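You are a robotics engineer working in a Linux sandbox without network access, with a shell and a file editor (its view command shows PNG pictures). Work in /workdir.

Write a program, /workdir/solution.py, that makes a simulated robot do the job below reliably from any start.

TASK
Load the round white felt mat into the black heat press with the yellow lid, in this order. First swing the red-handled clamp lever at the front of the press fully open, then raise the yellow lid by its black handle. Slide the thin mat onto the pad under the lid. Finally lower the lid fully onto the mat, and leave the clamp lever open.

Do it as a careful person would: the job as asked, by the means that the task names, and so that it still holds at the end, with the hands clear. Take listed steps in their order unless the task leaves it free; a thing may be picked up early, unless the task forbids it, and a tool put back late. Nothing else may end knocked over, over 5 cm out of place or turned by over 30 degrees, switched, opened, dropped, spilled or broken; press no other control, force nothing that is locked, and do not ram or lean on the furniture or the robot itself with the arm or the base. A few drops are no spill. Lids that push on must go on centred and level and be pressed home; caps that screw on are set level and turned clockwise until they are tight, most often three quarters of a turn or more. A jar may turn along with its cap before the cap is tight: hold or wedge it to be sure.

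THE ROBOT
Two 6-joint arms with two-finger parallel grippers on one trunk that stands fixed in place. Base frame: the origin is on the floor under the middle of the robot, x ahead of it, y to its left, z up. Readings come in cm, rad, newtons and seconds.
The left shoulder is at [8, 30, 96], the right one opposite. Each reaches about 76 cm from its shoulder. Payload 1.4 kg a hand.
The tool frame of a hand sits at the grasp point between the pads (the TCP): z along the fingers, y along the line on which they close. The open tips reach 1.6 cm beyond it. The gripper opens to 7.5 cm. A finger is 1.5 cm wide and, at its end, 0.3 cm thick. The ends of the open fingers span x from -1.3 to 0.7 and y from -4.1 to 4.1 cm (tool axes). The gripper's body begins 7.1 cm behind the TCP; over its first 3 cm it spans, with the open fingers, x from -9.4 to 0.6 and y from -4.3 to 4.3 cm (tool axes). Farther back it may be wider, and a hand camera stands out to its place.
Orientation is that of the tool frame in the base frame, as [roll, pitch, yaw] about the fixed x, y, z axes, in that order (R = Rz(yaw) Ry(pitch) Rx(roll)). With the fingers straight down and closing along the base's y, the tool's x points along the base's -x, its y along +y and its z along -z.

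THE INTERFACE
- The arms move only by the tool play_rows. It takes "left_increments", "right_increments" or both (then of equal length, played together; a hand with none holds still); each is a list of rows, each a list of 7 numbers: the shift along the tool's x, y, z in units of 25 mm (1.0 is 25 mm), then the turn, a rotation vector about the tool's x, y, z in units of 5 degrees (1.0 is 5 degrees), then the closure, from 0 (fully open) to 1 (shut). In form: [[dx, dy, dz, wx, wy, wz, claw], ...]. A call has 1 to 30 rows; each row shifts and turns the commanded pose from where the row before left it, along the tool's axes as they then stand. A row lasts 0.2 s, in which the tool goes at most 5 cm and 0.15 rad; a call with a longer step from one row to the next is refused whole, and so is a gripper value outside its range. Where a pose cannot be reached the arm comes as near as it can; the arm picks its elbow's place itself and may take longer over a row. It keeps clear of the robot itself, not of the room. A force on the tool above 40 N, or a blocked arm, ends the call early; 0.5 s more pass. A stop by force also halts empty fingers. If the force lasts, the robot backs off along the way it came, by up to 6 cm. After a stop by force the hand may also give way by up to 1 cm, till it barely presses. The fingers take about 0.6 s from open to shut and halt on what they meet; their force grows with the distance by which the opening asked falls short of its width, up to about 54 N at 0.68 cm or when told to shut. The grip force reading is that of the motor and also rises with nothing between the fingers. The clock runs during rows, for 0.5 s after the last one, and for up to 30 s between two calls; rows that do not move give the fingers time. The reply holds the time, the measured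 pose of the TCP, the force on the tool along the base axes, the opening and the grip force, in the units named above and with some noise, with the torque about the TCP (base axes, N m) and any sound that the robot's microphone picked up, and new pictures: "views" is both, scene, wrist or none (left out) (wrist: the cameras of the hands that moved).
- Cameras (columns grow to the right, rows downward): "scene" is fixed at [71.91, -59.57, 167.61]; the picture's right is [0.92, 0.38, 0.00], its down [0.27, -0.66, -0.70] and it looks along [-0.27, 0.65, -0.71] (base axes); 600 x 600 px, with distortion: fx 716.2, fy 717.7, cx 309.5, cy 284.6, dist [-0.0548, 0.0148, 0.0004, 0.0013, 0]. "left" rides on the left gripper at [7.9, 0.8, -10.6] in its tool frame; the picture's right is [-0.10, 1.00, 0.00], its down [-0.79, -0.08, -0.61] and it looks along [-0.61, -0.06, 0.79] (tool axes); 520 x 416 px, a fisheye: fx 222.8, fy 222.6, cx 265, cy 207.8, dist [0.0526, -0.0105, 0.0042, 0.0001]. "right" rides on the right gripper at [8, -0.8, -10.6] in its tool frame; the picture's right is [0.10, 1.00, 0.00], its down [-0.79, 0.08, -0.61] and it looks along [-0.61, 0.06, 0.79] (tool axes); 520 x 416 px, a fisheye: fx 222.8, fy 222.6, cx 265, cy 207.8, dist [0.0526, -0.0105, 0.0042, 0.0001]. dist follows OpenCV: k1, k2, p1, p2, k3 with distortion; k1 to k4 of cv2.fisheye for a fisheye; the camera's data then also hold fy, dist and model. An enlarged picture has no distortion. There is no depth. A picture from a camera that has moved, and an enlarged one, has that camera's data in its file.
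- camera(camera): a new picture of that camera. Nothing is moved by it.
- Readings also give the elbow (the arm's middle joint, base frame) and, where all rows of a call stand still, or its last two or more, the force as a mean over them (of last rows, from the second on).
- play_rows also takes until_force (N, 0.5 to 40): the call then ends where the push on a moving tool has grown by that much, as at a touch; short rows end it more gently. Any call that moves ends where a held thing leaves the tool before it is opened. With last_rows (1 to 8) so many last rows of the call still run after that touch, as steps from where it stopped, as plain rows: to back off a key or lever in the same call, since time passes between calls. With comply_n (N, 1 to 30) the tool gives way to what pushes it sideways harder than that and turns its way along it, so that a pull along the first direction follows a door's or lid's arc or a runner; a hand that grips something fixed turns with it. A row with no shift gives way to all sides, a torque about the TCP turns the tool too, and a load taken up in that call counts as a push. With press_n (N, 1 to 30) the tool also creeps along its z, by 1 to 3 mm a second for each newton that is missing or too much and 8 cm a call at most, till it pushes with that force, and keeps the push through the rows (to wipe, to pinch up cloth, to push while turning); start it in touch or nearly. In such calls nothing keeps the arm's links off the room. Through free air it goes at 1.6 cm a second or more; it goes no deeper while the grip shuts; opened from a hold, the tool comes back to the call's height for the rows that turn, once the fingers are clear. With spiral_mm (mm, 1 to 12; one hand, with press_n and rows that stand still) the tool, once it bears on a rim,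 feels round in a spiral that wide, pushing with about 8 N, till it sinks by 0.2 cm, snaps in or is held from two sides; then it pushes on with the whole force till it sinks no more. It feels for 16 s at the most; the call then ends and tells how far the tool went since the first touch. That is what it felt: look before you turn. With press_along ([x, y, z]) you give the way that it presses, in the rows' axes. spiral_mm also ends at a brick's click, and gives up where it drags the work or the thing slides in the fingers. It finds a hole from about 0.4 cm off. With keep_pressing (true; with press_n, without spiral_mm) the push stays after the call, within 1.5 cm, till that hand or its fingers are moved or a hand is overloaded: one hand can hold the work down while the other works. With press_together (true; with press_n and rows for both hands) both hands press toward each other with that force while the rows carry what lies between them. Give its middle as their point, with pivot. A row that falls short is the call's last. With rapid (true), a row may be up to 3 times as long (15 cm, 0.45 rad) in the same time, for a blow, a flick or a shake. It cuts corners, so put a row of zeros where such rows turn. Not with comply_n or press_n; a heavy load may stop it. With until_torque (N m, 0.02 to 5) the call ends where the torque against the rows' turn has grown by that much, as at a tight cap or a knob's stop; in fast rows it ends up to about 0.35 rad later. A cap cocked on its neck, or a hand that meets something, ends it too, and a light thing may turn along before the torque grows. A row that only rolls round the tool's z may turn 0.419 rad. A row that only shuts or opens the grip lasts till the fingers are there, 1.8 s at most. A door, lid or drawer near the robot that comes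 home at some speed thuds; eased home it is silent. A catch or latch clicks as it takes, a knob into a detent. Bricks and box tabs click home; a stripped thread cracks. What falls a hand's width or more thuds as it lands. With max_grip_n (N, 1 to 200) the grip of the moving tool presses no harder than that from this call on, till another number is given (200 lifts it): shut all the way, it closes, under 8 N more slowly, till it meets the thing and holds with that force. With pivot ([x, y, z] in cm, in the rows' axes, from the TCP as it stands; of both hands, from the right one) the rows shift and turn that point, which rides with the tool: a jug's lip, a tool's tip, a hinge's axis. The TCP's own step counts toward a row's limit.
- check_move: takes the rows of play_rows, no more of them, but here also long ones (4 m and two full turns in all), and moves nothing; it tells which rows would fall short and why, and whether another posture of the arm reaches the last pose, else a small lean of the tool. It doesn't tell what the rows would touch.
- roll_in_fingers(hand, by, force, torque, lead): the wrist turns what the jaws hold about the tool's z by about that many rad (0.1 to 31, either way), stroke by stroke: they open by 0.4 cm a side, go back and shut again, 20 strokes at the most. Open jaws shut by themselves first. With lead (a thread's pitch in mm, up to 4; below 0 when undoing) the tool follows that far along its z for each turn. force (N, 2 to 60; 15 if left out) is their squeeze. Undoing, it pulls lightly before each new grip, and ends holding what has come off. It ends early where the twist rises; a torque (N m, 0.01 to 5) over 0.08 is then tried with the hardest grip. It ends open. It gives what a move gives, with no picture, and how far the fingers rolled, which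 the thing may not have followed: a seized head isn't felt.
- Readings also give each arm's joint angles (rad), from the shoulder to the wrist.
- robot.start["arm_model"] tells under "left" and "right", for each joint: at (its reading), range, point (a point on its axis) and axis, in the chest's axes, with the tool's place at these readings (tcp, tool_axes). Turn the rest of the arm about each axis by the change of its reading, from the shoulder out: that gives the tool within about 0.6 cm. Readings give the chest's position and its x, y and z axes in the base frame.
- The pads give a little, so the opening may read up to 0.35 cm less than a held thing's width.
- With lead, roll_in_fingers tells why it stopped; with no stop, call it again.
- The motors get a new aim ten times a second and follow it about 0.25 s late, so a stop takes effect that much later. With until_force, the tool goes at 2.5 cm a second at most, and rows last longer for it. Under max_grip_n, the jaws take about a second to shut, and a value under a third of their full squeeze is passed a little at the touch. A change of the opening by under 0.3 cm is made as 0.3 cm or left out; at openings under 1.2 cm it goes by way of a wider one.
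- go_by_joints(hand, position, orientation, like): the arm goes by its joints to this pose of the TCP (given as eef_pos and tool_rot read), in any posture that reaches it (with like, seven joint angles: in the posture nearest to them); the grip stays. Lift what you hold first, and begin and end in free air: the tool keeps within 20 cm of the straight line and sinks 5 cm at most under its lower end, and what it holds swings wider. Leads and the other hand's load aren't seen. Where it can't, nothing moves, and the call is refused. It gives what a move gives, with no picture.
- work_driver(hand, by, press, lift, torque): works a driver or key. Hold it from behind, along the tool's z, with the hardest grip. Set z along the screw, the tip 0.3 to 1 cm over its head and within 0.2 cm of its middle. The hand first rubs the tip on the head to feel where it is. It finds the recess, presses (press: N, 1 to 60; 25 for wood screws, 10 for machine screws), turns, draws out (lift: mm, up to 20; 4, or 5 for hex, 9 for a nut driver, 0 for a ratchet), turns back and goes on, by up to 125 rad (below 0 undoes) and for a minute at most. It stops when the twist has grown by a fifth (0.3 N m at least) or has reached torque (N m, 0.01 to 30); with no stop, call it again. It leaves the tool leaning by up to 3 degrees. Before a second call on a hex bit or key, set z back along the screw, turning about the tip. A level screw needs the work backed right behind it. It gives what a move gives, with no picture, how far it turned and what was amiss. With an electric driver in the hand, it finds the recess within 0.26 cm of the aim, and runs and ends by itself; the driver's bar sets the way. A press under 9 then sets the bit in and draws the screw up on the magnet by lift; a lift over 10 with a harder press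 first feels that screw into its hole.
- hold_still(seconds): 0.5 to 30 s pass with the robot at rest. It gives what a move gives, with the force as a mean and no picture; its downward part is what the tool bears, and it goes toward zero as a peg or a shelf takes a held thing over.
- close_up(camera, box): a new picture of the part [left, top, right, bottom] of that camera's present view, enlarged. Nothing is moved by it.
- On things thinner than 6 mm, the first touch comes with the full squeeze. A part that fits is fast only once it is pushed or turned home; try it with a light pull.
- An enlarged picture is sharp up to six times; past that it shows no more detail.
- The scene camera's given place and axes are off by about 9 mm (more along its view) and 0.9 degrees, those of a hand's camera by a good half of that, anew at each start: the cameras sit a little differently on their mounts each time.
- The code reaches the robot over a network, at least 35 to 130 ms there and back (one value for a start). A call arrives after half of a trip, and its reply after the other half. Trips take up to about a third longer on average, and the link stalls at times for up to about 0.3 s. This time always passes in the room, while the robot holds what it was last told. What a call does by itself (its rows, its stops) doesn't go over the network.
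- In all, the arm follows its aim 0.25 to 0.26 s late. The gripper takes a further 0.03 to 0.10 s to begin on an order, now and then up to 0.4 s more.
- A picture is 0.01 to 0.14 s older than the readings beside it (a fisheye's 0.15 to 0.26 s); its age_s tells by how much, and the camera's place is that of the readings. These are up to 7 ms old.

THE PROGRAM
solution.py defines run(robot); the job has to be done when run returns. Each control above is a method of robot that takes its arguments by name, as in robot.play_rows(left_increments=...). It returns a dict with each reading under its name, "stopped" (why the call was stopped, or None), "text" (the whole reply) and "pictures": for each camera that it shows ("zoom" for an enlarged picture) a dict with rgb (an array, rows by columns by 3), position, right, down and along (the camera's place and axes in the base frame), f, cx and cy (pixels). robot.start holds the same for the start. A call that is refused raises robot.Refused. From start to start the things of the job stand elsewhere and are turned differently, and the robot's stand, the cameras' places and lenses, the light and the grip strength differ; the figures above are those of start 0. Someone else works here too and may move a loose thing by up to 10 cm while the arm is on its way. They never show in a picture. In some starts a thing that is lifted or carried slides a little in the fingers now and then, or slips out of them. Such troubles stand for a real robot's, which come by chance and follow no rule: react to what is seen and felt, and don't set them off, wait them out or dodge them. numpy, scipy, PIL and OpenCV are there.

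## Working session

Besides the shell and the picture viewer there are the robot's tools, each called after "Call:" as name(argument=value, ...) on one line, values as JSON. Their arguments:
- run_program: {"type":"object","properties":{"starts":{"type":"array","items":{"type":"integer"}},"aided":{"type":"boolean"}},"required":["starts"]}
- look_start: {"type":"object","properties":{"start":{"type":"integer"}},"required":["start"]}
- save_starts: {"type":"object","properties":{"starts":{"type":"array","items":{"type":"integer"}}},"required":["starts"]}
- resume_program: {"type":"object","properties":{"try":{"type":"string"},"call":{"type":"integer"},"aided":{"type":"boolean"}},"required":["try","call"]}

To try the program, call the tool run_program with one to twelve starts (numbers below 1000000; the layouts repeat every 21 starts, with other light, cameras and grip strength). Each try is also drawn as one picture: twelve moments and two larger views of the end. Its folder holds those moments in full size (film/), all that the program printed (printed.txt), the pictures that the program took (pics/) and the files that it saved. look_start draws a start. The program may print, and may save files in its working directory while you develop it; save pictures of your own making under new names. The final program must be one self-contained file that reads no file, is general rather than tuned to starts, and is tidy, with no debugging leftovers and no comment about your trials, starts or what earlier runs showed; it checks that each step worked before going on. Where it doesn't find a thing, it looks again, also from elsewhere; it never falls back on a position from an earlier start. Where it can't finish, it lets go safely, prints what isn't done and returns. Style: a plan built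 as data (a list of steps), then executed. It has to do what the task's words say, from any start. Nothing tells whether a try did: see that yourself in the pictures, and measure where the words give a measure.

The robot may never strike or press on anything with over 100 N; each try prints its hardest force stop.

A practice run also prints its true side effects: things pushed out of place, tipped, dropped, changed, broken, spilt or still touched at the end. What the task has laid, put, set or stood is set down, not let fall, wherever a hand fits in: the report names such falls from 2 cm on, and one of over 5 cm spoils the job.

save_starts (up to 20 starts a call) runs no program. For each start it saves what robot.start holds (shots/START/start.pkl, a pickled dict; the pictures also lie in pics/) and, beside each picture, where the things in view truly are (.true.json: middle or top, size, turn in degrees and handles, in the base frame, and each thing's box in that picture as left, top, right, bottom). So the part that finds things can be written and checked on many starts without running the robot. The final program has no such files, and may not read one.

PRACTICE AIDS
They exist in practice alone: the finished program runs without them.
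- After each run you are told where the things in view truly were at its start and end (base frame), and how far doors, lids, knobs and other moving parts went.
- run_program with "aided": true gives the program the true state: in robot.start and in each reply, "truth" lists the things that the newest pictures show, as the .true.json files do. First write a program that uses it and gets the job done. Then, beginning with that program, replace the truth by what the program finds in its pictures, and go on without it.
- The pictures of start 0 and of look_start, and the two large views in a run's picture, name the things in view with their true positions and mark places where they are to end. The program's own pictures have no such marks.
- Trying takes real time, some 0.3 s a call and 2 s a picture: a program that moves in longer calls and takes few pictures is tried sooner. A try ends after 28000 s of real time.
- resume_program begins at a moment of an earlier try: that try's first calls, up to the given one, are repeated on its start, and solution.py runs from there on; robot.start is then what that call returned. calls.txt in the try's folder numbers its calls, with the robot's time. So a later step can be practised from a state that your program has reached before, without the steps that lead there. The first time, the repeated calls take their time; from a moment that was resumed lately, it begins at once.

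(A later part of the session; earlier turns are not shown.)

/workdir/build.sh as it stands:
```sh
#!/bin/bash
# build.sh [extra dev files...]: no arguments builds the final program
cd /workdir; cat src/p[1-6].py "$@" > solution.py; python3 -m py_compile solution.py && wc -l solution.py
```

Call:
run_program(starts=[2101,3467,5820,7777,9043,12358,20011,31415,46000,58213,77120,99998])

```text
start 2101: the program ran to its end; ended at 310 s after 213 calls; force stops 1, the hardest at 40 N; side effects: none; picture: runs/052_start2101/film.png
truly, at the start (base frame, cm): heat press clamp lever middle [60.5, -14.4, 95.8], turned to -0.0 degrees (shut 0.0, open 65.0); heat press lid middle [70.7, -4.3, 89.9], turned to -0.0 degrees (shut 0.0, open 65.0); felt slipmat middle [46.4, 4.7, 80.1], turned -46.0 degrees; heat press pad top [70.7, -4.2, 87.2], turned -45.0 degrees; board wiper middle [37.5, 23.3, 81.5], turned 135.0 degrees; heat press temperature knob middle [63.3, -18.0, 83.7], turned to -0.0 degrees (shut -135.0, open 135.0); desk fan speed dial middle [57.6, 25.1, 84.7], turned to 0.0 degrees (shut 0.0, open 120.0); sprung clamp tongue middle [61.9, -13.1, 90.0], slid to 0.22 (shut 0.0, open 0.5); heat press switch middle [66.7, -21.7, 83.1], turned to -18.0 degrees (shut -18.0, open 18.0); desk fan middle [62.6, 30.0, 99.9], turned -45.0 degrees; desk fan vanes middle [59.6, 27.1, 106.5], turned to 0.0 degrees (shut 0.0, open 180.0); fan cord middle [67.1, 45.6, 83.8]; fan plug middle [68.5, 50.1, 97.0], turned -45.0 degrees; heat press middle [72.8, -2.1, 88.0], turned -45.0 degrees
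truly, at the end (base frame, cm): heat press clamp lever middle [55.5, -19.4, 89.3], turned to 65.0 degrees (shut 0.0, open 65.0); heat press lid middle [70.7, -4.3, 90.0], turned to 0.2 degrees (shut 0.0, open 65.0); felt slipmat middle [69.9, -4.4, 87.3], turned -70.0 degrees; heat press pad top [70.7, -4.2, 87.2], turned -45.0 degrees; board wiper middle [37.5, 23.3, 81.5], turned 135.0 degrees; desk fan vanes middle [59.6, 27.1, 106.5], turned to 0.0 degrees (shut 0.0, open 180.0); desk fan speed dial middle [57.6, 25.1, 84.7], turned to 0.0 degrees (shut 0.0, open 120.0); desk fan middle [62.6, 30.0, 99.9], turned -45.0 degrees; sprung clamp tongue middle [61.8, -13.1, 90.3], slid to -0.0 (shut 0.0, open 0.5); heat press temperature knob middle [63.3, -18.0, 83.7], turned to -0.0 degrees (shut -135.0, open 135.0)
truly, parts that move: heat press clamp lever turns from 0 (shut) to 65 (open) degrees: -0 at the start, -0 to 65 on the way, 65 at the end; heat press lid turns from 0 (shut) to 65 (open) degrees: -0 at the start, -0 to 55 on the way, 0.2 at the end; heat press temperature knob turns from -135 (shut) to 135 (open) degrees: -0 at the start, -0 to -0 on the way, -0 at the end; desk fan speed dial turns from 0 (shut) to 120 (open) degrees: 0 at the start, 0 to 0 on the way, 0 at the end; sprung clamp tongue slides from 0 (shut) to 5 (open) mm: 2.2 at the start, -0 to 2.2 on the way, -0 at the end; heat press switch turns from -18 (shut) to 18 (open) degrees: -18 at the start, -18 to -18 on the way, -18 at the end; desk fan vanes turns from 0 (shut) to 180 (open) degrees: 0 at the start, 0 to 0 on the way, 0 at the end
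find the press and the table's edge
open the clamp lever
raise the lid
raise the lid
raise the lid
draw the mat to the table's edge
take the mat
lay the mat on the pad
slide the mat to the middle of the pad
slide the mat to the middle of the pad
slide the mat to the middle of the pad
lower the lid
take the hands away
done: the mat lies on the pad, the lid is down and the clamp lever is open

start 3467: the program ran to its end; ended at 263 s after 188 calls; force stops 0; side effects: none; picture: runs/052_start3467/film.png
truly, at the start (base frame, cm): heat press clamp lever middle [37.6, -53.0, 95.8], turned to -0.0 degrees (shut 0.0, open 65.0); heat press lid middle [51.9, -53.0, 89.9], turned to -0.0 degrees (shut 0.0, open 65.0); felt slipmat middle [40.3, -28.5, 80.1], turned -179.0 degrees; heat press switch middle [36.8, -62.5, 83.1], turned to -18.0 degrees (shut -18.0, open 18.0); heat press temperature knob middle [37.0, -57.5, 83.7], turned to -0.0 degrees (shut -135.0, open 135.0); sprung clamp tongue middle [39.5, -53.0, 90.0], slid to 0.22 (shut 0.0, open 0.5); side plate middle [54.0, 57.8, 92.0], turned 90.0 degrees; heat press middle [55.0, -53.0, 88.0], turned -90.0 degrees; guitar tuner button middle [33.5, -100.2, 99.1], slid to -0.0 (shut 0.0, open 0.3); board wiper middle [48.0, -10.0, 81.5], turned 90.0 degrees; top tea unit drawer middle [54.9, 67.5, 78.7], slid to 0.0 (shut 0.0, open 47.5)
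truly, at the end (base frame, cm): heat press clamp lever middle [30.5, -53.0, 89.3], turned to 65.0 degrees (shut 0.0, open 65.0); heat press lid middle [51.9, -53.0, 90.0], turned to 0.2 degrees (shut 0.0, open 65.0); felt slipmat middle [51.9, -52.8, 87.4], turned 158.0 degrees; sponge middle [32.0, 54.8, 92.6]; sprung clamp tongue middle [39.5, -53.0, 90.3], slid to -0.0 (shut 0.0, open 0.5); heat press temperature knob middle [37.0, -57.5, 83.7], turned to 0.0 degrees (shut -135.0, open 135.0); board wiper middle [48.0, -10.0, 81.5], turned 90.0 degrees; side plate middle [54.0, 57.8, 92.0], turned 90.0 degrees; heat press middle [55.0, -53.0, 88.0], turned -90.0 degrees; desk fan vanes middle [66.3, -23.0, 106.5], turned to 0.0 degrees (shut 0.0, open 180.0); desk fan speed dial middle [63.5, -23.0, 84.7], turned to 0.0 degrees (shut 0.0, open 120.0)
truly, parts that move: heat press clamp lever turns from 0 (shut) to 65 (open) degrees: -0 at the start, -0 to 65 on the way, 65 at the end; heat press lid turns from 0 (shut) to 65 (open) degrees: -0 at the start, -0 to 54.8 on the way, 0.2 at the end; heat press switch turns from -18 (shut) to 18 (open) degrees: -18 at the start, -18 to -18 on the way, -18 at the end; heat press temperature knob turns from -135 (shut) to 135 (open) degrees: -0 at the start, -0 to -0 on the way, 0 at the end; sprung clamp tongue slides from 0 (shut) to 5 (open) mm: 2.2 at the start, -0 to 2.2 on the way, -0 at the end; guitar tuner button slides from 0 (shut) to 3 (open) mm: -0 at the start, -0 to -0 on the way, -0 at the end; top tea unit drawer slides from 0 (shut) to 475 (open) mm: 0 at the start, 0 to 0 on the way, 0 at the end; desk fan vanes turns from 0 (shut) to 180 (open) degrees: 0 at the start, 0 to 0 on the way, 0 at the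 end
find the press and the table's edge
open the clamp lever
raise the lid
raise the lid
draw the mat to the table's edge
take the mat
lay the mat on the pad
slide the mat to the middle of the pad
slide the mat to the middle of the pad
lower the lid
lower the lid
take the hands away
done: the mat lies on the pad, the lid is down and the clamp lever is open

start 5820: the program ran to its end; ended at 304 s after 198 calls; force stops 0; side effects: none; picture: runs/052_start5820/film.png
truly, at the start (base frame, cm): heat press clamp lever middle [60.5, -14.4, 95.8], turned to -0.0 degrees (shut 0.0, open 65.0); heat press lid middle [70.7, -4.3, 89.9], turned to -0.0 degrees (shut 0.0, open 65.0); felt slipmat middle [46.0, 7.4, 80.1], turned 52.0 degrees; heat press pad top [70.7, -4.2, 87.2], turned -45.0 degrees; board wiper middle [37.5, 23.3, 81.5], turned 135.0 degrees; heat press temperature knob middle [63.3, -18.0, 83.7], turned to -0.0 degrees (shut -135.0, open 135.0); desk fan speed dial middle [57.6, 25.1, 84.7], turned to 0.0 degrees (shut 0.0, open 120.0); sprung clamp tongue middle [61.9, -13.1, 90.0], slid to 0.22 (shut 0.0, open 0.5); heat press switch middle [66.7, -21.7, 83.1], turned to -18.0 degrees (shut -18.0, open 18.0); desk fan middle [62.6, 30.0, 99.9], turned -45.0 degrees; desk fan vanes middle [59.6, 27.1, 106.5], turned to 0.0 degrees (shut 0.0, open 180.0); fan cord middle [67.1, 45.6, 83.8]; fan plug middle [68.5, 50.1, 97.0], turned -45.0 degrees; heat press middle [72.8, -2.1, 88.0], turned -45.0 degrees
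truly, at the end (base frame, cm): heat press clamp lever middle [55.5, -19.4, 89.3], turned to 65.0 degrees (shut 0.0, open 65.0); heat press lid middle [70.7, -4.3, 90.0], turned to 0.2 degrees (shut 0.0, open 65.0); felt slipmat middle [70.1, -4.0, 87.4], turned 28.0 degrees; heat press pad top [70.7, -4.2, 87.2], turned -45.0 degrees; board wiper middle [37.5, 23.3, 81.5], turned 135.0 degrees; desk fan vanes middle [59.6, 27.1, 106.5], turned to 0.0 degrees (shut 0.0, open 180.0); desk fan speed dial middle [57.6, 25.1, 84.7], turned to 0.0 degrees (shut 0.0, open 120.0); desk fan middle [62.6, 30.0, 99.9], turned -45.0 degrees; sprung clamp tongue middle [61.8, -13.1, 90.3], slid to -0.0 (shut 0.0, open 0.5); heat press temperature knob middle [63.3, -18.0, 83.7], turned to 0.0 degrees (shut -135.0, open 135.0)
truly, parts that move: heat press clamp lever turns from 0 (shut) to 65 (open) degrees: -0 at the start, -0 to 65 on the way, 65 at the end; heat press lid turns from 0 (shut) to 65 (open) degrees: -0 at the start, -0 to 54.3 on the way, 0.2 at the end; heat press temperature knob turns from -135 (shut) to 135 (open) degrees: -0 at the start, -0 to -0 on the way, 0 at the end; desk fan speed dial turns from 0 (shut) to 120 (open) degrees: 0 at the start, 0 to 0 on the way, 0 at the end; sprung clamp tongue slides from 0 (shut) to 5 (open) mm: 2.2 at the start, -0 to 2.2 on the way, -0 at the end; heat press switch turns from -18 (shut) to 18 (open) degrees: -18 at the start, -18 to -18 on the way, -18 at the end; desk fan vanes turns from 0 (shut) to 180 (open) degrees: 0 at the start, 0 to 0 on the way, 0 at the end
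find the press and the table's edge
open the clamp lever
raise the lid
raise the lid
raise the lid
draw the mat to the table's edge
take the mat
lay the mat on the pad
slide the mat to the middle of the pad
slide the mat to the middle of the pad
lower the lid
take the hands away
done: the mat lies on the pad, the lid is down and the clamp lever is open

start 7777: the program ran to its end; ended at 287 s after 186 calls; force stops 0; side effects: none; picture: runs/052_start7777/film.png
truly, at the start (base frame, cm): heat press clamp lever middle [57.0, -18.0, 95.8], turned to -0.0 degrees (shut 0.0, open 65.0); heat press lid middle [67.1, -7.8, 89.9], turned to -0.0 degrees (shut 0.0, open 65.0); felt slipmat middle [45.3, 4.5, 80.1], turned -45.0 degrees; heat press pad top [67.2, -7.8, 87.2], turned -45.0 degrees; board wiper middle [33.9, 19.8, 81.5], turned 135.0 degrees; heat press temperature knob middle [59.8, -21.5, 83.7], turned to -0.0 degrees (shut -135.0, open 135.0); sprung clamp tongue middle [58.3, -16.6, 90.0], slid to 0.22 (shut 0.0, open 0.5); heat press switch middle [63.2, -25.2, 83.1], turned to -18.0 degrees (shut -18.0, open 18.0); desk fan speed dial middle [54.1, 21.7, 84.9], turned to 0.0 degrees (shut 0.0, open 120.0); desk fan middle [59.2, 26.7, 100.0], turned -45.0 degrees; desk fan vanes middle [56.3, 23.9, 106.6], turned to -0.3 degrees (shut 0.0, open 180.0); fan cord middle [63.6, 42.1, 83.8]; fan plug middle [64.9, 46.5, 97.0], turned -45.0 degrees; heat press middle [69.3, -5.7, 88.0], turned -45.0 degrees
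truly, at the end (base frame, cm): heat press clamp lever middle [52.0, -23.0, 89.3], turned to 65.0 degrees (shut 0.0, open 65.0); heat press lid middle [67.1, -7.8, 90.0], turned to 0.2 degrees (shut 0.0, open 65.0); felt slipmat middle [67.0, -7.7, 87.3], turned -71.0 degrees; heat press pad top [67.2, -7.8, 87.2], turned -45.0 degrees; board wiper middle [33.9, 19.8, 81.5], turned 135.0 degrees; desk fan vanes middle [56.1, 23.7, 106.5], turned to -0.3 degrees (shut 0.0, open 180.0); desk fan speed dial middle [54.1, 21.7, 84.7], turned to 0.0 degrees (shut 0.0, open 120.0); desk fan middle [59.1, 26.6, 99.9], turned -45.0 degrees; sprung clamp tongue middle [58.3, -16.6, 90.3], slid to -0.0 (shut 0.0, open 0.5); heat press temperature knob middle [59.8, -21.5, 83.7], turned to 0.0 degrees (shut -135.0, open 135.0); heat press switch middle [63.2, -25.2, 83.1], turned to -18.0 degrees (shut -18.0, open 18.0); fan cord middle [63.6, 42.1, 83.8]
truly, parts that move: heat press clamp lever turns from 0 (shut) to 65 (open) degrees: -0 at the start, -0 to 65 on the way, 65 at the end; heat press lid turns from 0 (shut) to 65 (open) degrees: -0 at the start, -0 to 54 on the way, 0.2 at the end; heat press temperature knob turns from -135 (shut) to 135 (open) degrees: -0 at the start, -0 to -0 on the way, 0 at the end; sprung clamp tongue slides from 0 (shut) to 5 (open) mm: 2.2 at the start, -0 to 2.2 on the way, -0 at the end; heat press switch turns from -18 (shut) to 18 (open) degrees: -18 at the start, -18 to -18 on the way, -18 at the end; desk fan speed dial turns from 0 (shut) to 120 (open) degrees: 0 at the start, 0 to 0 on the way, 0 at the end; desk fan vanes turns from 0 (shut) to 180 (open) degrees: -0.3 at the start, -0.3 to -0.3 on the way, -0.3 at the end
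find the press and the table's edge
open the clamp lever
raise the lid
raise the lid
raise the lid
draw the mat to the table's edge
take the mat
lay the mat on the pad
slide the mat to the middle of the pad
slide the mat to the middle of the pad
lower the lid
take the hands away
done: the mat lies on the pad, the lid is down and the clamp lever is open

start 9043: the program ran to its end; ended at 299 s after 208 calls; force stops 0; side effects: none; picture: runs/052_start9043/film.png
truly, at the start (base frame, cm): heat press clamp lever middle [57.0, -18.0, 95.8], turned to -0.0 degrees (shut 0.0, open 65.0); heat press lid middle [67.1, -7.8, 89.9], turned to -0.0 degrees (shut 0.0, open 65.0); felt slipmat middle [40.4, 1.5, 80.1], turned -134.0 degrees; board wiper middle [33.9, 19.8, 81.5], turned 135.0 degrees; heat press temperature knob middle [59.8, -21.5, 83.7], turned to -0.0 degrees (shut -135.0, open 135.0); sprung clamp tongue middle [58.3, -16.6, 90.0], slid to 0.22 (shut 0.0, open 0.5); heat press switch middle [63.2, -25.2, 83.1], turned to -18.0 degrees (shut -18.0, open 18.0); desk fan speed dial middle [54.1, 21.5, 84.7], turned to 0.0 degrees (shut 0.0, open 120.0); desk fan middle [59.0, 26.5, 99.9], turned -45.0 degrees; desk fan vanes middle [56.1, 23.6, 106.5], turned to 0.0 degrees (shut 0.0, open 180.0); fan cord middle [63.6, 42.1, 83.8]; fan plug middle [64.9, 46.5, 97.0], turned -45.0 degrees; heat press middle [69.3, -5.7, 88.0], turned -45.0 degrees
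truly, at the end (base frame, cm): heat press clamp lever middle [52.0, -23.0, 89.3], turned to 65.0 degrees (shut 0.0, open 65.0); heat press lid middle [67.1, -7.8, 90.0], turned to 0.2 degrees (shut 0.0, open 65.0); felt slipmat middle [66.9, -7.7, 87.3], turned -159.0 degrees; heat press pad top [67.2, -7.8, 87.2], turned -45.0 degrees; board wiper middle [33.9, 19.8, 81.5], turned 135.0 degrees; desk fan vanes middle [56.1, 23.6, 106.5], turned to 0.0 degrees (shut 0.0, open 180.0); desk fan speed dial middle [54.1, 21.5, 84.7], turned to 0.0 degrees (shut 0.0, open 120.0); desk fan middle [59.0, 26.5, 99.9], turned -45.0 degrees; sprung clamp tongue middle [58.3, -16.6, 90.3], slid to -0.0 (shut 0.0, open 0.5); heat press temperature knob middle [59.8, -21.5, 83.7], turned to 0.0 degrees (shut -135.0, open 135.0); fan plug middle [64.9, 46.5, 97.0], turned -45.0 degrees; fan cord middle [63.6, 42.1, 83.8]
truly, parts that move: heat press clamp lever turns from 0 (shut) to 65 (open) degrees: -0 at the start, -0 to 65 on the way, 65 at the end; heat press lid turns from 0 (shut) to 65 (open) degrees: -0 at the start, -0 to 55.3 on the way, 0.2 at the end; heat press temperature knob turns from -135 (shut) to 135 (open) degrees: -0 at the start, -0 to -0 on the way, 0 at the end; sprung clamp tongue slides from 0 (shut) to 5 (open) mm: 2.2 at the start, -0 to 2.2 on the way, -0 at the end; heat press switch turns from -18 (shut) to 18 (open) degrees: -18 at the start, -18 to -18 on the way, -18 at the end; desk fan speed dial turns from 0 (shut) to 120 (open) degrees: 0 at the start, 0 to 0 on the way, 0 at the end; desk fan vanes turns from 0 (shut) to 180 (open) degrees: 0 at the start, 0 to 0 on the way, 0 at the end
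find the press and the table's edge
open the clamp lever
raise the lid
raise the lid
raise the lid
draw the mat to the table's edge
take the mat
lay the mat on the pad
slide the mat to the middle of the pad
slide the mat to the middle of the pad
lower the lid
take the hands away
done: the mat lies on the pad, the lid is down and the clamp lever is open

start 12358: the program ran to its end; ended at 230 s after 158 calls; force stops 0; side effects: none; picture: runs/052_start12358/film.png
truly, at the start (base frame, cm): heat press clamp lever middle [37.6, -53.0, 95.8], turned to -0.0 degrees (shut 0.0, open 65.0); heat press lid middle [51.9, -53.0, 89.9], turned to -0.0 degrees (shut 0.0, open 65.0); felt slipmat middle [41.3, -29.0, 80.1], turned -175.0 degrees; heat press switch middle [36.8, -62.5, 83.1], turned to -18.0 degrees (shut -18.0, open 18.0); heat press temperature knob middle [37.0, -57.5, 83.7], turned to -0.0 degrees (shut -135.0, open 135.0); sprung clamp tongue middle [39.5, -53.0, 90.0], slid to 0.22 (shut 0.0, open 0.5); side plate middle [54.0, 57.8, 92.0], turned 90.0 degrees; heat press middle [55.0, -53.0, 88.0], turned -90.0 degrees; board wiper middle [48.0, -10.0, 81.5], turned 90.0 degrees; top tea unit drawer middle [54.9, 67.5, 78.7], slid to 0.0 (shut 0.0, open 47.5); guitar tuner button middle [33.5, -100.2, 99.1], slid to -0.0 (shut 0.0, open 0.3)
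truly, at the end (base frame, cm): heat press clamp lever middle [30.5, -53.0, 89.3], turned to 65.0 degrees (shut 0.0, open 65.0); heat press lid middle [51.9, -53.0, 90.0], turned to 0.2 degrees (shut 0.0, open 65.0); felt slipmat middle [51.7, -52.8, 87.4], turned 163.0 degrees; sponge middle [32.0, 54.8, 92.6]; sprung clamp tongue middle [39.5, -53.0, 90.3], slid to -0.0 (shut 0.0, open 0.5); heat press temperature knob middle [37.0, -57.5, 83.7], turned to 0.0 degrees (shut -135.0, open 135.0); board wiper middle [48.0, -10.0, 81.5], turned 90.0 degrees; side plate middle [54.0, 57.8, 92.0], turned 90.0 degrees; heat press middle [55.0, -53.0, 88.0], turned -90.0 degrees; desk fan speed dial middle [63.5, -23.0, 84.7], turned to 0.0 degrees (shut 0.0, open 120.0); desk fan vanes middle [66.3, -23.0, 106.5], turned to 0.0 degrees (shut 0.0, open 180.0)
truly, parts that move: heat press clamp lever turns from 0 (shut) to 65 (open) degrees: -0 at the start, -0 to 65 on the way, 65 at the end; heat press lid turns from 0 (shut) to 65 (open) degrees: -0 at the start, -0 to 55 on the way, 0.2 at the end; heat press switch turns from -18 (shut) to 18 (open) degrees: -18 at the start, -18 to -18 on the way, -18 at the end; heat press temperature knob turns from -135 (shut) to 135 (open) degrees: -0 at the start, -0 to -0 on the way, 0 at the end; sprung clamp tongue slides from 0 (shut) to 5 (open) mm: 2.2 at the start, -0 to 2.2 on the way, -0 at the end; top tea unit drawer slides from 0 (shut) to 475 (open) mm: 0 at the start, 0 to 0 on the way, 0 at the end; guitar tuner button slides from 0 (shut) to 3 (open) mm: -0 at the start, -0 to -0 on the way, -0 at the end; desk fan speed dial turns from 0 (shut) to 120 (open) degrees: 0 at the start, 0 to 0 on the way, 0 at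 the end
find the press and the table's edge
open the clamp lever
raise the lid
raise the lid
draw the mat to the table's edge
take the mat
lay the mat on the pad
slide the mat to the middle of the pad
slide the mat to the middle of the pad
lower the lid
take the hands away
done: the mat lies on the pad, the lid is down and the clamp lever is open

start 20011: the program ran to its end; ended at 294 s after 196 calls; force stops 1, the hardest at 40 N; side effects: none; picture: runs/052_start20011/film.png
truly, at the start (base frame, cm): heat press clamp lever middle [60.5, -14.4, 95.8], turned to -0.0 degrees (shut 0.0, open 65.0); heat press lid middle [70.7, -4.3, 89.9], turned to -0.0 degrees (shut 0.0, open 65.0); felt slipmat middle [48.4, 9.5, 80.1], turned -145.0 degrees; board wiper middle [37.5, 23.3, 81.5], turned 135.0 degrees; heat press temperature knob middle [63.3, -18.0, 83.7], turned to -0.0 degrees (shut -135.0, open 135.0); desk fan speed dial middle [57.6, 25.1, 84.7], turned to 0.0 degrees (shut 0.0, open 120.0); sprung clamp tongue middle [61.9, -13.1, 90.0], slid to 0.22 (shut 0.0, open 0.5); heat press switch middle [66.7, -21.7, 83.1], turned to -18.0 degrees (shut -18.0, open 18.0); desk fan middle [62.6, 30.0, 99.9], turned -45.0 degrees; desk fan vanes middle [59.6, 27.1, 106.5], turned to 0.0 degrees (shut 0.0, open 180.0); fan cord middle [67.1, 45.6, 83.8]; fan plug middle [68.5, 50.1, 97.0], turned -45.0 degrees; heat press middle [72.8, -2.1, 88.0], turned -45.0 degrees
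truly, at the end (base frame, cm): heat press clamp lever middle [55.5, -19.4, 89.3], turned to 65.0 degrees (shut 0.0, open 65.0); heat press lid middle [70.7, -4.3, 89.9], turned to 0.2 degrees (shut 0.0, open 65.0); felt slipmat middle [70.7, -4.2, 87.3], turned -169.0 degrees; heat press pad top [70.7, -4.2, 87.2], turned -45.0 degrees; board wiper middle [37.5, 23.3, 81.5], turned 135.0 degrees; desk fan vanes middle [59.6, 27.1, 106.5], turned to 0.0 degrees (shut 0.0, open 180.0); desk fan speed dial middle [57.6, 25.1, 84.7], turned to 0.0 degrees (shut 0.0, open 120.0); desk fan middle [62.6, 30.0, 99.9], turned -45.0 degrees; sprung clamp tongue middle [61.8, -13.1, 90.3], slid to -0.0 (shut 0.0, open 0.5); heat press temperature knob middle [63.3, -18.0, 83.7], turned to 0.0 degrees (shut -135.0, open 135.0)
truly, parts that move: heat press clamp lever turns from 0 (shut) to 65 (open) degrees: -0 at the start, -0 to 65 on the way, 65 at the end; heat press lid turns from 0 (shut) to 65 (open) degrees: -0 at the start, -0 to 54.6 on the way, 0.2 at the end; heat press temperature knob turns from -135 (shut) to 135 (open) degrees: -0 at the start, -0 to -0 on the way, 0 at the end; desk fan speed dial turns from 0 (shut) to 120 (open) degrees: 0 at the start, 0 to 0 on the way, 0 at the end; sprung clamp tongue slides from 0 (shut) to 5 (open) mm: 2.2 at the start, -0 to 2.2 on the way, -0 at the end; heat press switch turns from -18 (shut) to 18 (open) degrees: -18 at the start, -18 to -18 on the way, -18 at the end; desk fan vanes turns from 0 (shut) to 180 (open) degrees: 0 at the start, 0 to 0 on the way, 0 at the end
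find the press and the table's edge
open the clamp lever
raise the lid
raise the lid
raise the lid
draw the mat to the table's edge
take the mat
lay the mat on the pad
slide the mat to the middle of the pad
slide the mat to the middle of the pad
lower the lid
take the hands away
done: the mat lies on the pad, the lid is down and the clamp lever is open

start 31415: the program ran to its end; ended at 292 s after 192 calls; force stops 0; side effects: none; picture: runs/052_start31415/film.png
truly, at the start (base frame, cm): heat press clamp lever middle [60.5, -14.4, 95.8], turned to -0.0 degrees (shut 0.0, open 65.0); heat press lid middle [70.7, -4.3, 89.9], turned to -0.0 degrees (shut 0.0, open 65.0); felt slipmat middle [43.3, 5.1, 80.1], turned 36.0 degrees; heat press pad top [70.7, -4.2, 87.2], turned -45.0 degrees; board wiper middle [37.5, 23.3, 81.5], turned 135.0 degrees; heat press temperature knob middle [63.3, -18.0, 83.7], turned to -0.0 degrees (shut -135.0, open 135.0); desk fan speed dial middle [57.6, 25.1, 84.7], turned to 0.0 degrees (shut 0.0, open 120.0); sprung clamp tongue middle [61.9, -13.1, 90.0], slid to 0.22 (shut 0.0, open 0.5); heat press switch middle [66.7, -21.7, 83.1], turned to -18.0 degrees (shut -18.0, open 18.0); desk fan middle [62.6, 30.0, 99.9], turned -45.0 degrees; desk fan vanes middle [59.6, 27.1, 106.5], turned to 0.0 degrees (shut 0.0, open 180.0); fan cord middle [67.1, 45.6, 83.8]; fan plug middle [68.5, 50.1, 97.0], turned -45.0 degrees; heat press middle [72.8, -2.1, 88.0], turned -45.0 degrees
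truly, at the end (base frame, cm): heat press clamp lever middle [55.5, -19.4, 89.3], turned to 65.0 degrees (shut 0.0, open 65.0); heat press lid middle [70.7, -4.3, 89.9], turned to 0.2 degrees (shut 0.0, open 65.0); felt slipmat middle [70.4, -4.2, 87.3], turned 10.0 degrees; heat press pad top [70.7, -4.2, 87.2], turned -45.0 degrees; board wiper middle [37.5, 23.3, 81.5], turned 135.0 degrees; desk fan vanes middle [59.6, 27.1, 106.5], turned to 0.0 degrees (shut 0.0, open 180.0); desk fan speed dial middle [57.6, 25.1, 84.7], turned to 0.0 degrees (shut 0.0, open 120.0); desk fan middle [62.6, 30.0, 99.9], turned -45.0 degrees; sprung clamp tongue middle [61.8, -13.1, 90.3], slid to -0.0 (shut 0.0, open 0.5); heat press temperature knob middle [63.3, -18.0, 83.7], turned to 0.0 degrees (shut -135.0, open 135.0)
truly, parts that move: heat press clamp lever turns from 0 (shut) to 65 (open) degrees: -0 at the start, -0 to 65 on the way, 65 at the end; heat press lid turns from 0 (shut) to 65 (open) degrees: -0 at the start, -0 to 54.5 on the way, 0.2 at the end; heat press temperature knob turns from -135 (shut) to 135 (open) degrees: -0 at the start, -0 to -0 on the way, 0 at the end; desk fan speed dial turns from 0 (shut) to 120 (open) degrees: 0 at the start, 0 to 0 on the way, 0 at the end; sprung clamp tongue slides from 0 (shut) to 5 (open) mm: 2.2 at the start, -0 to 2.2 on the way, -0 at the end; heat press switch turns from -18 (shut) to 18 (open) degrees: -18 at the start, -18 to -18 on the way, -18 at the end; desk fan vanes turns from 0 (shut) to 180 (open) degrees: 0 at the start, 0 to 0 on the way, 0 at the end
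find the press and the table's edge
open the clamp lever
raise the lid
raise the lid
raise the lid
draw the mat to the table's edge
take the mat
lay the mat on the pad
slide the mat to the middle of the pad
slide the mat to the middle of the pad
lower the lid
take the hands away
done: the mat lies on the pad, the lid is down and the clamp lever is open

start 46000: the program ran to its end; ended at 254 s after 186 calls; force stops 0; side effects: none; picture: runs/052_start46000/film.png
truly, at the start (base frame, cm): heat press clamp lever middle [37.6, -53.0, 95.8], turned to -0.0 degrees (shut 0.0, open 65.0); heat press lid middle [51.9, -53.0, 89.9], turned to -0.0 degrees (shut 0.0, open 65.0); felt slipmat middle [41.3, -29.0, 80.1], turned -175.0 degrees; heat press switch middle [36.8, -62.5, 83.1], turned to -18.0 degrees (shut -18.0, open 18.0); heat press temperature knob middle [37.0, -57.5, 83.7], turned to -0.0 degrees (shut -135.0, open 135.0); sprung clamp tongue middle [39.5, -53.0, 90.0], slid to 0.22 (shut 0.0, open 0.5); side plate middle [54.0, 57.8, 92.0], turned 90.0 degrees; heat press middle [55.0, -53.0, 88.0], turned -90.0 degrees; board wiper middle [48.0, -10.0, 81.5], turned 90.0 degrees; top tea unit drawer middle [54.9, 67.5, 78.7], slid to 0.0 (shut 0.0, open 47.5); guitar tuner button middle [33.5, -100.2, 99.1], slid to -0.0 (shut 0.0, open 0.3)
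truly, at the end (base frame, cm): heat press clamp lever middle [30.5, -53.0, 89.3], turned to 65.0 degrees (shut 0.0, open 65.0); heat press lid middle [51.9, -53.0, 90.0], turned to 0.2 degrees (shut 0.0, open 65.0); felt slipmat middle [51.7, -52.7, 87.3], turned 156.0 degrees; sponge middle [32.0, 54.8, 92.6]; sprung clamp tongue middle [39.5, -53.0, 90.3], slid to -0.0 (shut 0.0, open 0.5); heat press temperature knob middle [37.0, -57.5, 83.7], turned to 0.0 degrees (shut -135.0, open 135.0); board wiper middle [48.0, -10.0, 81.5], turned 90.0 degrees; side plate middle [54.0, 57.8, 92.0], turned 90.0 degrees; heat press middle [55.0, -53.0, 88.0], turned -90.0 degrees; desk fan speed dial middle [63.5, -23.0, 84.7], turned to 0.0 degrees (shut 0.0, open 120.0); desk fan vanes middle [66.3, -23.0, 106.5], turned to 0.0 degrees (shut 0.0, open 180.0)
truly, parts that move: heat press clamp lever turns from 0 (shut) to 65 (open) degrees: -0 at the start, -0 to 65 on the way, 65 at the end; heat press lid turns from 0 (shut) to 65 (open) degrees: -0 at the start, -0 to 56.6 on the way, 0.2 at the end; heat press switch turns from -18 (shut) to 18 (open) degrees: -18 at the start, -18 to -18 on the way, -18 at the end; heat press temperature knob turns from -135 (shut) to 135 (open) degrees: -0 at the start, -0 to -0 on the way, 0 at the end; sprung clamp tongue slides from 0 (shut) to 5 (open) mm: 2.2 at the start, -0 to 2.2 on the way, -0 at the end; top tea unit drawer slides from 0 (shut) to 475 (open) mm: 0 at the start, 0 to 0 on the way, 0 at the end; guitar tuner button slides from 0 (shut) to 3 (open) mm: -0 at the start, -0 to -0 on the way, -0 at the end; desk fan vanes turns from 0 (shut) to 180 (open) degrees: 0 at the start, 0 to 0 on the way, 0 at the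 end
find the press and the table's edge
open the clamp lever
raise the lid
raise the lid
draw the mat to the table's edge
take the mat
lay the mat on the pad
slide the mat to the middle of the pad
slide the mat to the middle of the pad
lower the lid
lower the lid
take the hands away
done: the mat lies on the pad, the lid is down and the clamp lever is open

start 58213: the program ran to its end; ended at 303 s after 205 calls; force stops 1, the hardest at 40 N; side effects: none; picture: runs/052_start58213/film.png
truly, at the start (base frame, cm): heat press clamp lever middle [60.5, -14.4, 95.8], turned to -0.0 degrees (shut 0.0, open 65.0); heat press lid middle [70.7, -4.3, 89.9], turned to -0.0 degrees (shut 0.0, open 65.0); felt slipmat middle [46.4, 4.7, 80.1], turned -46.0 degrees; board wiper middle [37.5, 23.3, 81.5], turned 135.0 degrees; heat press temperature knob middle [63.3, -18.0, 83.7], turned to -0.0 degrees (shut -135.0, open 135.0); desk fan speed dial middle [57.6, 25.1, 84.7], turned to 0.0 degrees (shut 0.0, open 120.0); sprung clamp tongue middle [61.9, -13.1, 90.0], slid to 0.22 (shut 0.0, open 0.5); heat press switch middle [66.7, -21.7, 83.1], turned to -18.0 degrees (shut -18.0, open 18.0); desk fan middle [62.6, 30.0, 99.9], turned -45.0 degrees; desk fan vanes middle [59.6, 27.1, 106.5], turned to 0.0 degrees (shut 0.0, open 180.0); fan cord middle [67.1, 45.6, 83.8]; fan plug middle [68.5, 50.1, 97.0], turned -45.0 degrees; heat press middle [72.8, -2.1, 88.0], turned -45.0 degrees
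truly, at the end (base frame, cm): heat press clamp lever middle [55.5, -19.4, 89.3], turned to 65.0 degrees (shut 0.0, open 65.0); heat press lid middle [70.7, -4.3, 90.0], turned to 0.2 degrees (shut 0.0, open 65.0); felt slipmat middle [70.3, -4.1, 87.4], turned -68.0 degrees; heat press pad top [70.7, -4.2, 87.2], turned -45.0 degrees; board wiper middle [37.5, 23.3, 81.5], turned 135.0 degrees; desk fan vanes middle [59.6, 27.1, 106.5], turned to 0.0 degrees (shut 0.0, open 180.0); desk fan speed dial middle [57.6, 25.1, 84.7], turned to 0.0 degrees (shut 0.0, open 120.0); desk fan middle [62.6, 30.0, 99.9], turned -45.0 degrees; sprung clamp tongue middle [61.8, -13.1, 90.3], slid to -0.0 (shut 0.0, open 0.5); heat press temperature knob middle [63.3, -18.0, 83.7], turned to 0.0 degrees (shut -135.0, open 135.0)
truly, parts that move: heat press clamp lever turns from 0 (shut) to 65 (open) degrees: -0 at the start, -0 to 65 on the way, 65 at the end; heat press lid turns from 0 (shut) to 65 (open) degrees: -0 at the start, -0 to 54.7 on the way, 0.2 at the end; heat press temperature knob turns from -135 (shut) to 135 (open) degrees: -0 at the start, -0 to -0 on the way, 0 at the end; desk fan speed dial turns from 0 (shut) to 120 (open) degrees: 0 at the start, 0 to 0 on the way, 0 at the end; sprung clamp tongue slides from 0 (shut) to 5 (open) mm: 2.2 at the start, -0 to 2.2 on the way, -0 at the end; heat press switch turns from -18 (shut) to 18 (open) degrees: -18 at the start, -18 to -18 on the way, -18 at the end; desk fan vanes turns from 0 (shut) to 180 (open) degrees: 0 at the start, 0 to 0 on the way, 0 at the end
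find the press and the table's edge
open the clamp lever
raise the lid
raise the lid
raise the lid
draw the mat to the table's edge
take the mat
lay the mat on the pad
slide the mat to the middle of the pad
slide the mat to the middle of the pad
lower the lid
take the hands away
done: the mat lies on the pad, the lid is down and the clamp lever is open

start 77120: the program ran to its end; ended at 296 s after 210 calls; force stops 0; side effects: none; picture: runs/052_start77120/film.png
truly, at the start (base frame, cm): heat press clamp lever middle [60.5, -14.4, 95.8], turned to -0.0 degrees (shut 0.0, open 65.0); heat press lid middle [70.7, -4.3, 89.9], turned to -0.0 degrees (shut 0.0, open 65.0); felt slipmat middle [46.7, 9.8, 80.1], turned 141.0 degrees; board wiper middle [37.5, 23.3, 81.5], turned 135.0 degrees; heat press temperature knob middle [63.3, -18.0, 83.7], turned to -0.0 degrees (shut -135.0, open 135.0); desk fan speed dial middle [57.6, 25.1, 84.7], turned to 0.0 degrees (shut 0.0, open 120.0); sprung clamp tongue middle [61.9, -13.1, 90.0], slid to 0.22 (shut 0.0, open 0.5); heat press switch middle [66.7, -21.7, 83.1], turned to -18.0 degrees (shut -18.0, open 18.0); desk fan middle [62.6, 30.0, 99.9], turned -45.0 degrees; desk fan vanes middle [59.6, 27.1, 106.5], turned to 0.0 degrees (shut 0.0, open 180.0); fan cord middle [67.1, 45.6, 83.8]; fan plug middle [68.5, 50.1, 97.0], turned -45.0 degrees; heat press middle [72.8, -2.1, 88.0], turned -45.0 degrees
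truly, at the end (base frame, cm): heat press clamp lever middle [55.5, -19.4, 89.3], turned to 65.0 degrees (shut 0.0, open 65.0); heat press lid middle [70.7, -4.3, 89.9], turned to 0.2 degrees (shut 0.0, open 65.0); felt slipmat middle [70.1, -4.6, 87.3], turned 112.0 degrees; heat press pad top [70.7, -4.2, 87.2], turned -45.0 degrees; board wiper middle [37.5, 23.3, 81.5], turned 135.0 degrees; desk fan vanes middle [59.6, 27.1, 106.5], turned to 0.0 degrees (shut 0.0, open 180.0); desk fan speed dial middle [57.6, 25.1, 84.7], turned to 0.0 degrees (shut 0.0, open 120.0); desk fan middle [62.6, 30.0, 99.9], turned -45.0 degrees; sprung clamp tongue middle [61.8, -13.1, 90.3], slid to -0.0 (shut 0.0, open 0.5); heat press temperature knob middle [63.3, -18.0, 83.7], turned to 0.0 degrees (shut -135.0, open 135.0)
truly, parts that move: heat press clamp lever turns from 0 (shut) to 65 (open) degrees: -0 at the start, -0 to 65 on the way, 65 at the end; heat press lid turns from 0 (shut) to 65 (open) degrees: -0 at the start, -0 to 54.1 on the way, 0.2 at the end; heat press temperature knob turns from -135 (shut) to 135 (open) degrees: -0 at the start, -0 to -0 on the way, 0 at the end; desk fan speed dial turns from 0 (shut) to 120 (open) degrees: 0 at the start, 0 to 0 on the way, 0 at the end; sprung clamp tongue slides from 0 (shut) to 5 (open) mm: 2.2 at the start, -0 to 2.2 on the way, -0 at the end; heat press switch turns from -18 (shut) to 18 (open) degrees: -18 at the start, -18 to -18 on the way, -18 at the end; desk fan vanes turns from 0 (shut) to 180 (open) degrees: 0 at the start, 0 to 0 on the way, 0 at the end
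find the press and the table's edge
open the clamp lever
raise the lid
raise the lid
raise the lid
draw the mat to the table's edge
take the mat
lay the mat on the pad
slide the mat to the middle of the pad
slide the mat to the middle of the pad
lower the lid
take the hands away
done: the mat lies on the pad, the lid is down and the clamp lever is open

start 99998: the program ran to its end; ended at 294 s after 210 calls; force stops 0; side effects: none; picture: runs/052_start99998/film.png
truly, at the start (base frame, cm): heat press clamp lever middle [57.0, -10.9, 95.8], turned to -0.0 degrees (shut 0.0, open 65.0); heat press lid middle [67.1, -0.8, 89.9], turned to -0.0 degrees (shut 0.0, open 65.0); felt slipmat middle [41.3, 8.3, 80.1], turned 62.0 degrees; heat press pad top [67.2, -0.7, 87.2], turned -45.0 degrees; board wiper middle [33.9, 26.9, 81.5], turned 135.0 degrees; desk fan speed dial middle [54.1, 28.6, 84.7], turned to 0.0 degrees (shut 0.0, open 120.0); heat press temperature knob middle [59.8, -14.5, 83.7], turned to -0.0 degrees (shut -135.0, open 135.0); heat press switch middle [63.2, -18.2, 83.1], turned to -18.0 degrees (shut -18.0, open 18.0); sprung clamp tongue middle [58.3, -9.6, 90.0], slid to 0.22 (shut 0.0, open 0.5); desk fan middle [59.0, 33.6, 99.9], turned -45.0 degrees; desk fan vanes middle [56.1, 30.6, 106.5], turned to 0.0 degrees (shut 0.0, open 180.0); fan cord middle [63.6, 49.1, 83.8]; fan plug middle [64.9, 53.6, 97.0], turned -45.0 degrees; heat press middle [69.3, 1.4, 88.0], turned -45.0 degrees
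truly, at the end (base frame, cm): heat press clamp lever middle [52.0, -15.9, 89.3], turned to 65.0 degrees (shut 0.0, open 65.0); heat press lid middle [67.1, -0.8, 89.9], turned to 0.2 degrees (shut 0.0, open 65.0); felt slipmat middle [67.0, -0.7, 87.3], turned 34.0 degrees; heat press pad top [67.2, -0.7, 87.2], turned -45.0 degrees; board wiper middle [33.9, 26.9, 81.5], turned 135.0 degrees; desk fan vanes middle [56.1, 30.6, 106.5], turned to 0.0 degrees (shut 0.0, open 180.0); desk fan speed dial middle [54.1, 28.6, 84.7], turned to 0.0 degrees (shut 0.0, open 120.0); desk fan middle [59.0, 33.6, 99.9], turned -45.0 degrees; sprung clamp tongue middle [58.3, -9.6, 90.3], slid to -0.0 (shut 0.0, open 0.5); heat press temperature knob middle [59.8, -14.5, 83.7], turned to -0.0 degrees (shut -135.0, open 135.0); heat press switch middle [63.2, -18.2, 83.1], turned to -18.0 degrees (shut -18.0, open 18.0); fan plug middle [64.9, 53.6, 97.0], turned -45.0 degrees
truly, parts that move: heat press clamp lever turns from 0 (shut) to 65 (open) degrees: -0 at the start, -0 to 65 on the way, 65 at the end; heat press lid turns from 0 (shut) to 65 (open) degrees: -0 at the start, -0 to 55.4 on the way, 0.2 at the end; desk fan speed dial turns from 0 (shut) to 120 (open) degrees: 0 at the start, 0 to 0 on the way, 0 at the end; heat press temperature knob turns from -135 (shut) to 135 (open) degrees: -0 at the start, -0 to -0 on the way, -0 at the end; heat press switch turns from -18 (shut) to 18 (open) degrees: -18 at the start, -18 to -18 on the way, -18 at the end; sprung clamp tongue slides from 0 (shut) to 5 (open) mm: 2.2 at the start, -0 to 2.2 on the way, -0 at the end; desk fan vanes turns from 0 (shut) to 180 (open) degrees: 0 at the start, 0 to 0 on the way,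 0 at the end
find the press and the table's edge
open the clamp lever
raise the lid
raise the lid
raise the lid
draw the mat to the table's edge
take the mat
lay the mat on the pad
slide the mat to the middle of the pad
slide the mat to the middle of the pad
lower the lid
take the hands away
done: the mat lies on the pad, the lid is down and the clamp lever is open
```

```bash
cd /workdir && cmp solution.py runs/052_start99998/solution.py && cmp solution.py runs/051_start110/solution.py && echo "same file as tested"; for d in runs/051_start* runs/052_start*; do echo "$(basename $d) end=$(tail -1 $d/calls.txt | cut -d' ' -f2) halts_at=$(grep go_by_joints $d/calls.txt | awk 'NR>2{printf "%d ", $2}') $(grep -c trouble $d/printed.txt)"; done; grep -n "#" solution.py | grep -i -E "start [0-9]|trial|try [0-9]|run [0-9]|debug|todo" ; grep -n -E "^import|^from|open\(|print\(" solution.py
```

```text
same file as tested
051_start109 end=296.8 halts_at=98 115  0
051_start110 end=297.5 halts_at=64 100 122 285  0
051_start111 end=299.0 halts_at=95 112  0
051_start112 end=322.4 halts_at=99 113  0
051_start113 end=333.7 halts_at=101 121 211 322  0
051_start114 end=266.0 halts_at= 0
051_start115 end=249.1 halts_at= 0
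051_start116 end=295.7 halts_at=63 98 120 284  0
051_start117 end=296.6 halts_at=91 115  1
051_start118 end=284.5 halts_at=95 110 273  0
051_start119 end=297.6 halts_at=101 118 286  0
051_start120 end=256.8 halts_at=147  0
052_start12358 end=230.0 halts_at= 0
052_start20011 end=294.1 halts_at=62 96 119 181  0
052_start2101 end=309.6 halts_at=61 100 120 298  0
052_start31415 end=292.1 halts_at=100 122 280  0
052_start3467 end=263.2 halts_at= 0
052_start46000 end=254.2 halts_at= 0
052_start5820 end=303.4 halts_at=99 122 291  0
052_start58213 end=303.3 halts_at=60 94 116 184 291  0
052_start77120 end=295.6 halts_at=96 114 177 284  0
052_start7777 end=287.0 halts_at=95 111  0
052_start9043 end=299.3 halts_at=98 116  0
052_start99998 end=294.1 halts_at=116 180  0
9:import contextlib
10:import copy
11:import itertools
12:from collections import Counter, namedtuple
14:import cv2
15:import numpy as np
16:from scipy.ndimage import gaussian_filter1d, map_coordinates
17:from scipy.spatial.transform import Rotation
1001:    def lever_is_open(self):
1378:        print(f"trouble: {trouble}")
1397:            print(step.name)
1410:        print("not done:", "; ".join(step.name for step in undone))
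1412:        print("done: the mat lies on the pad, the lid is down and the clamp lever is open")
```

View /workdir/runs/052_start58213/film.png

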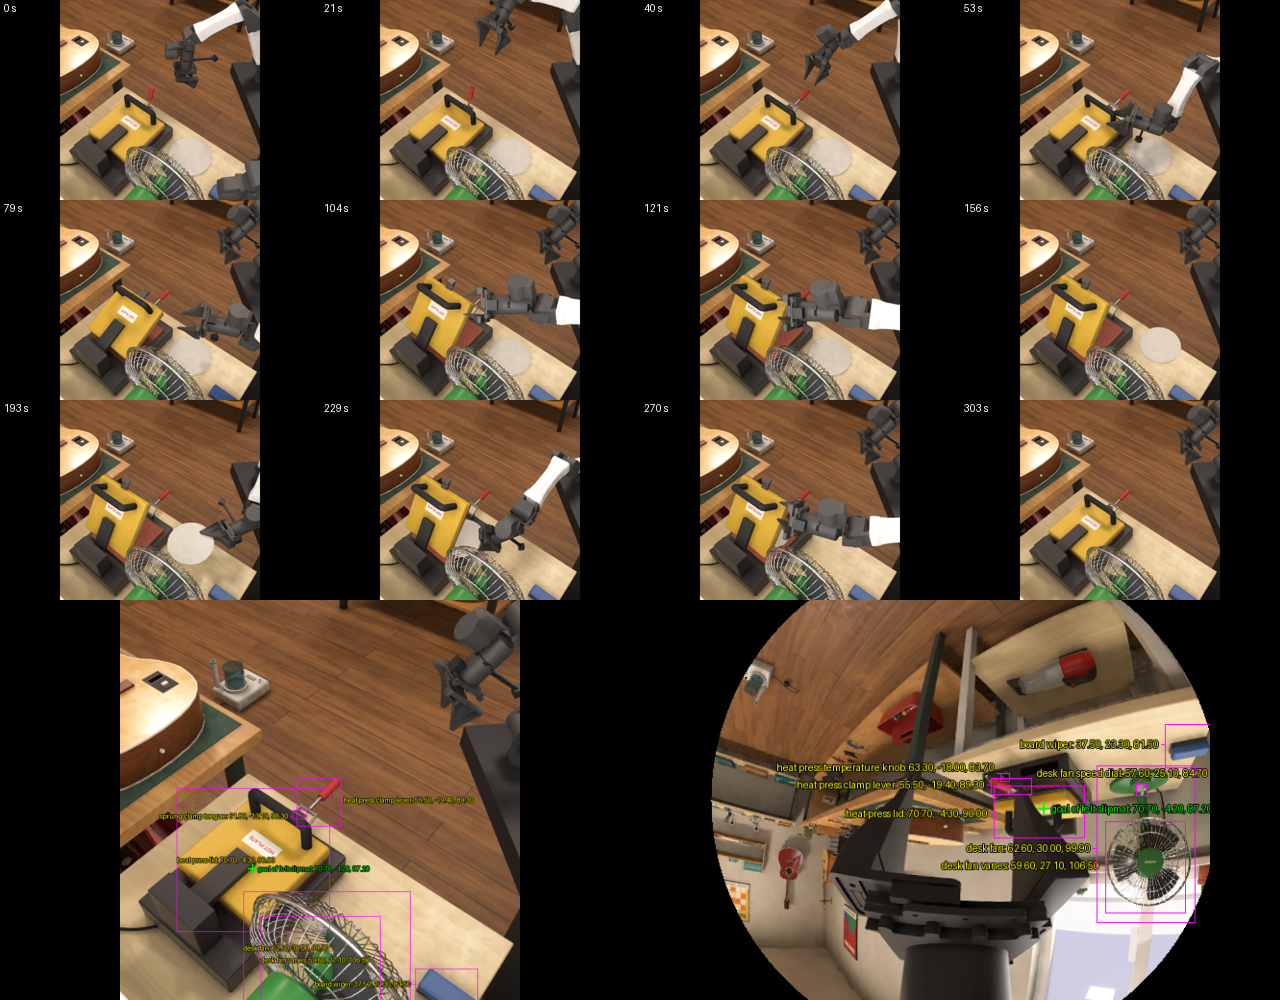

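```bash
cd /workdir && cp solution.py dev/final_052.py && ./build.sh dev/tail.py
```

```text
1505 solution.py
```

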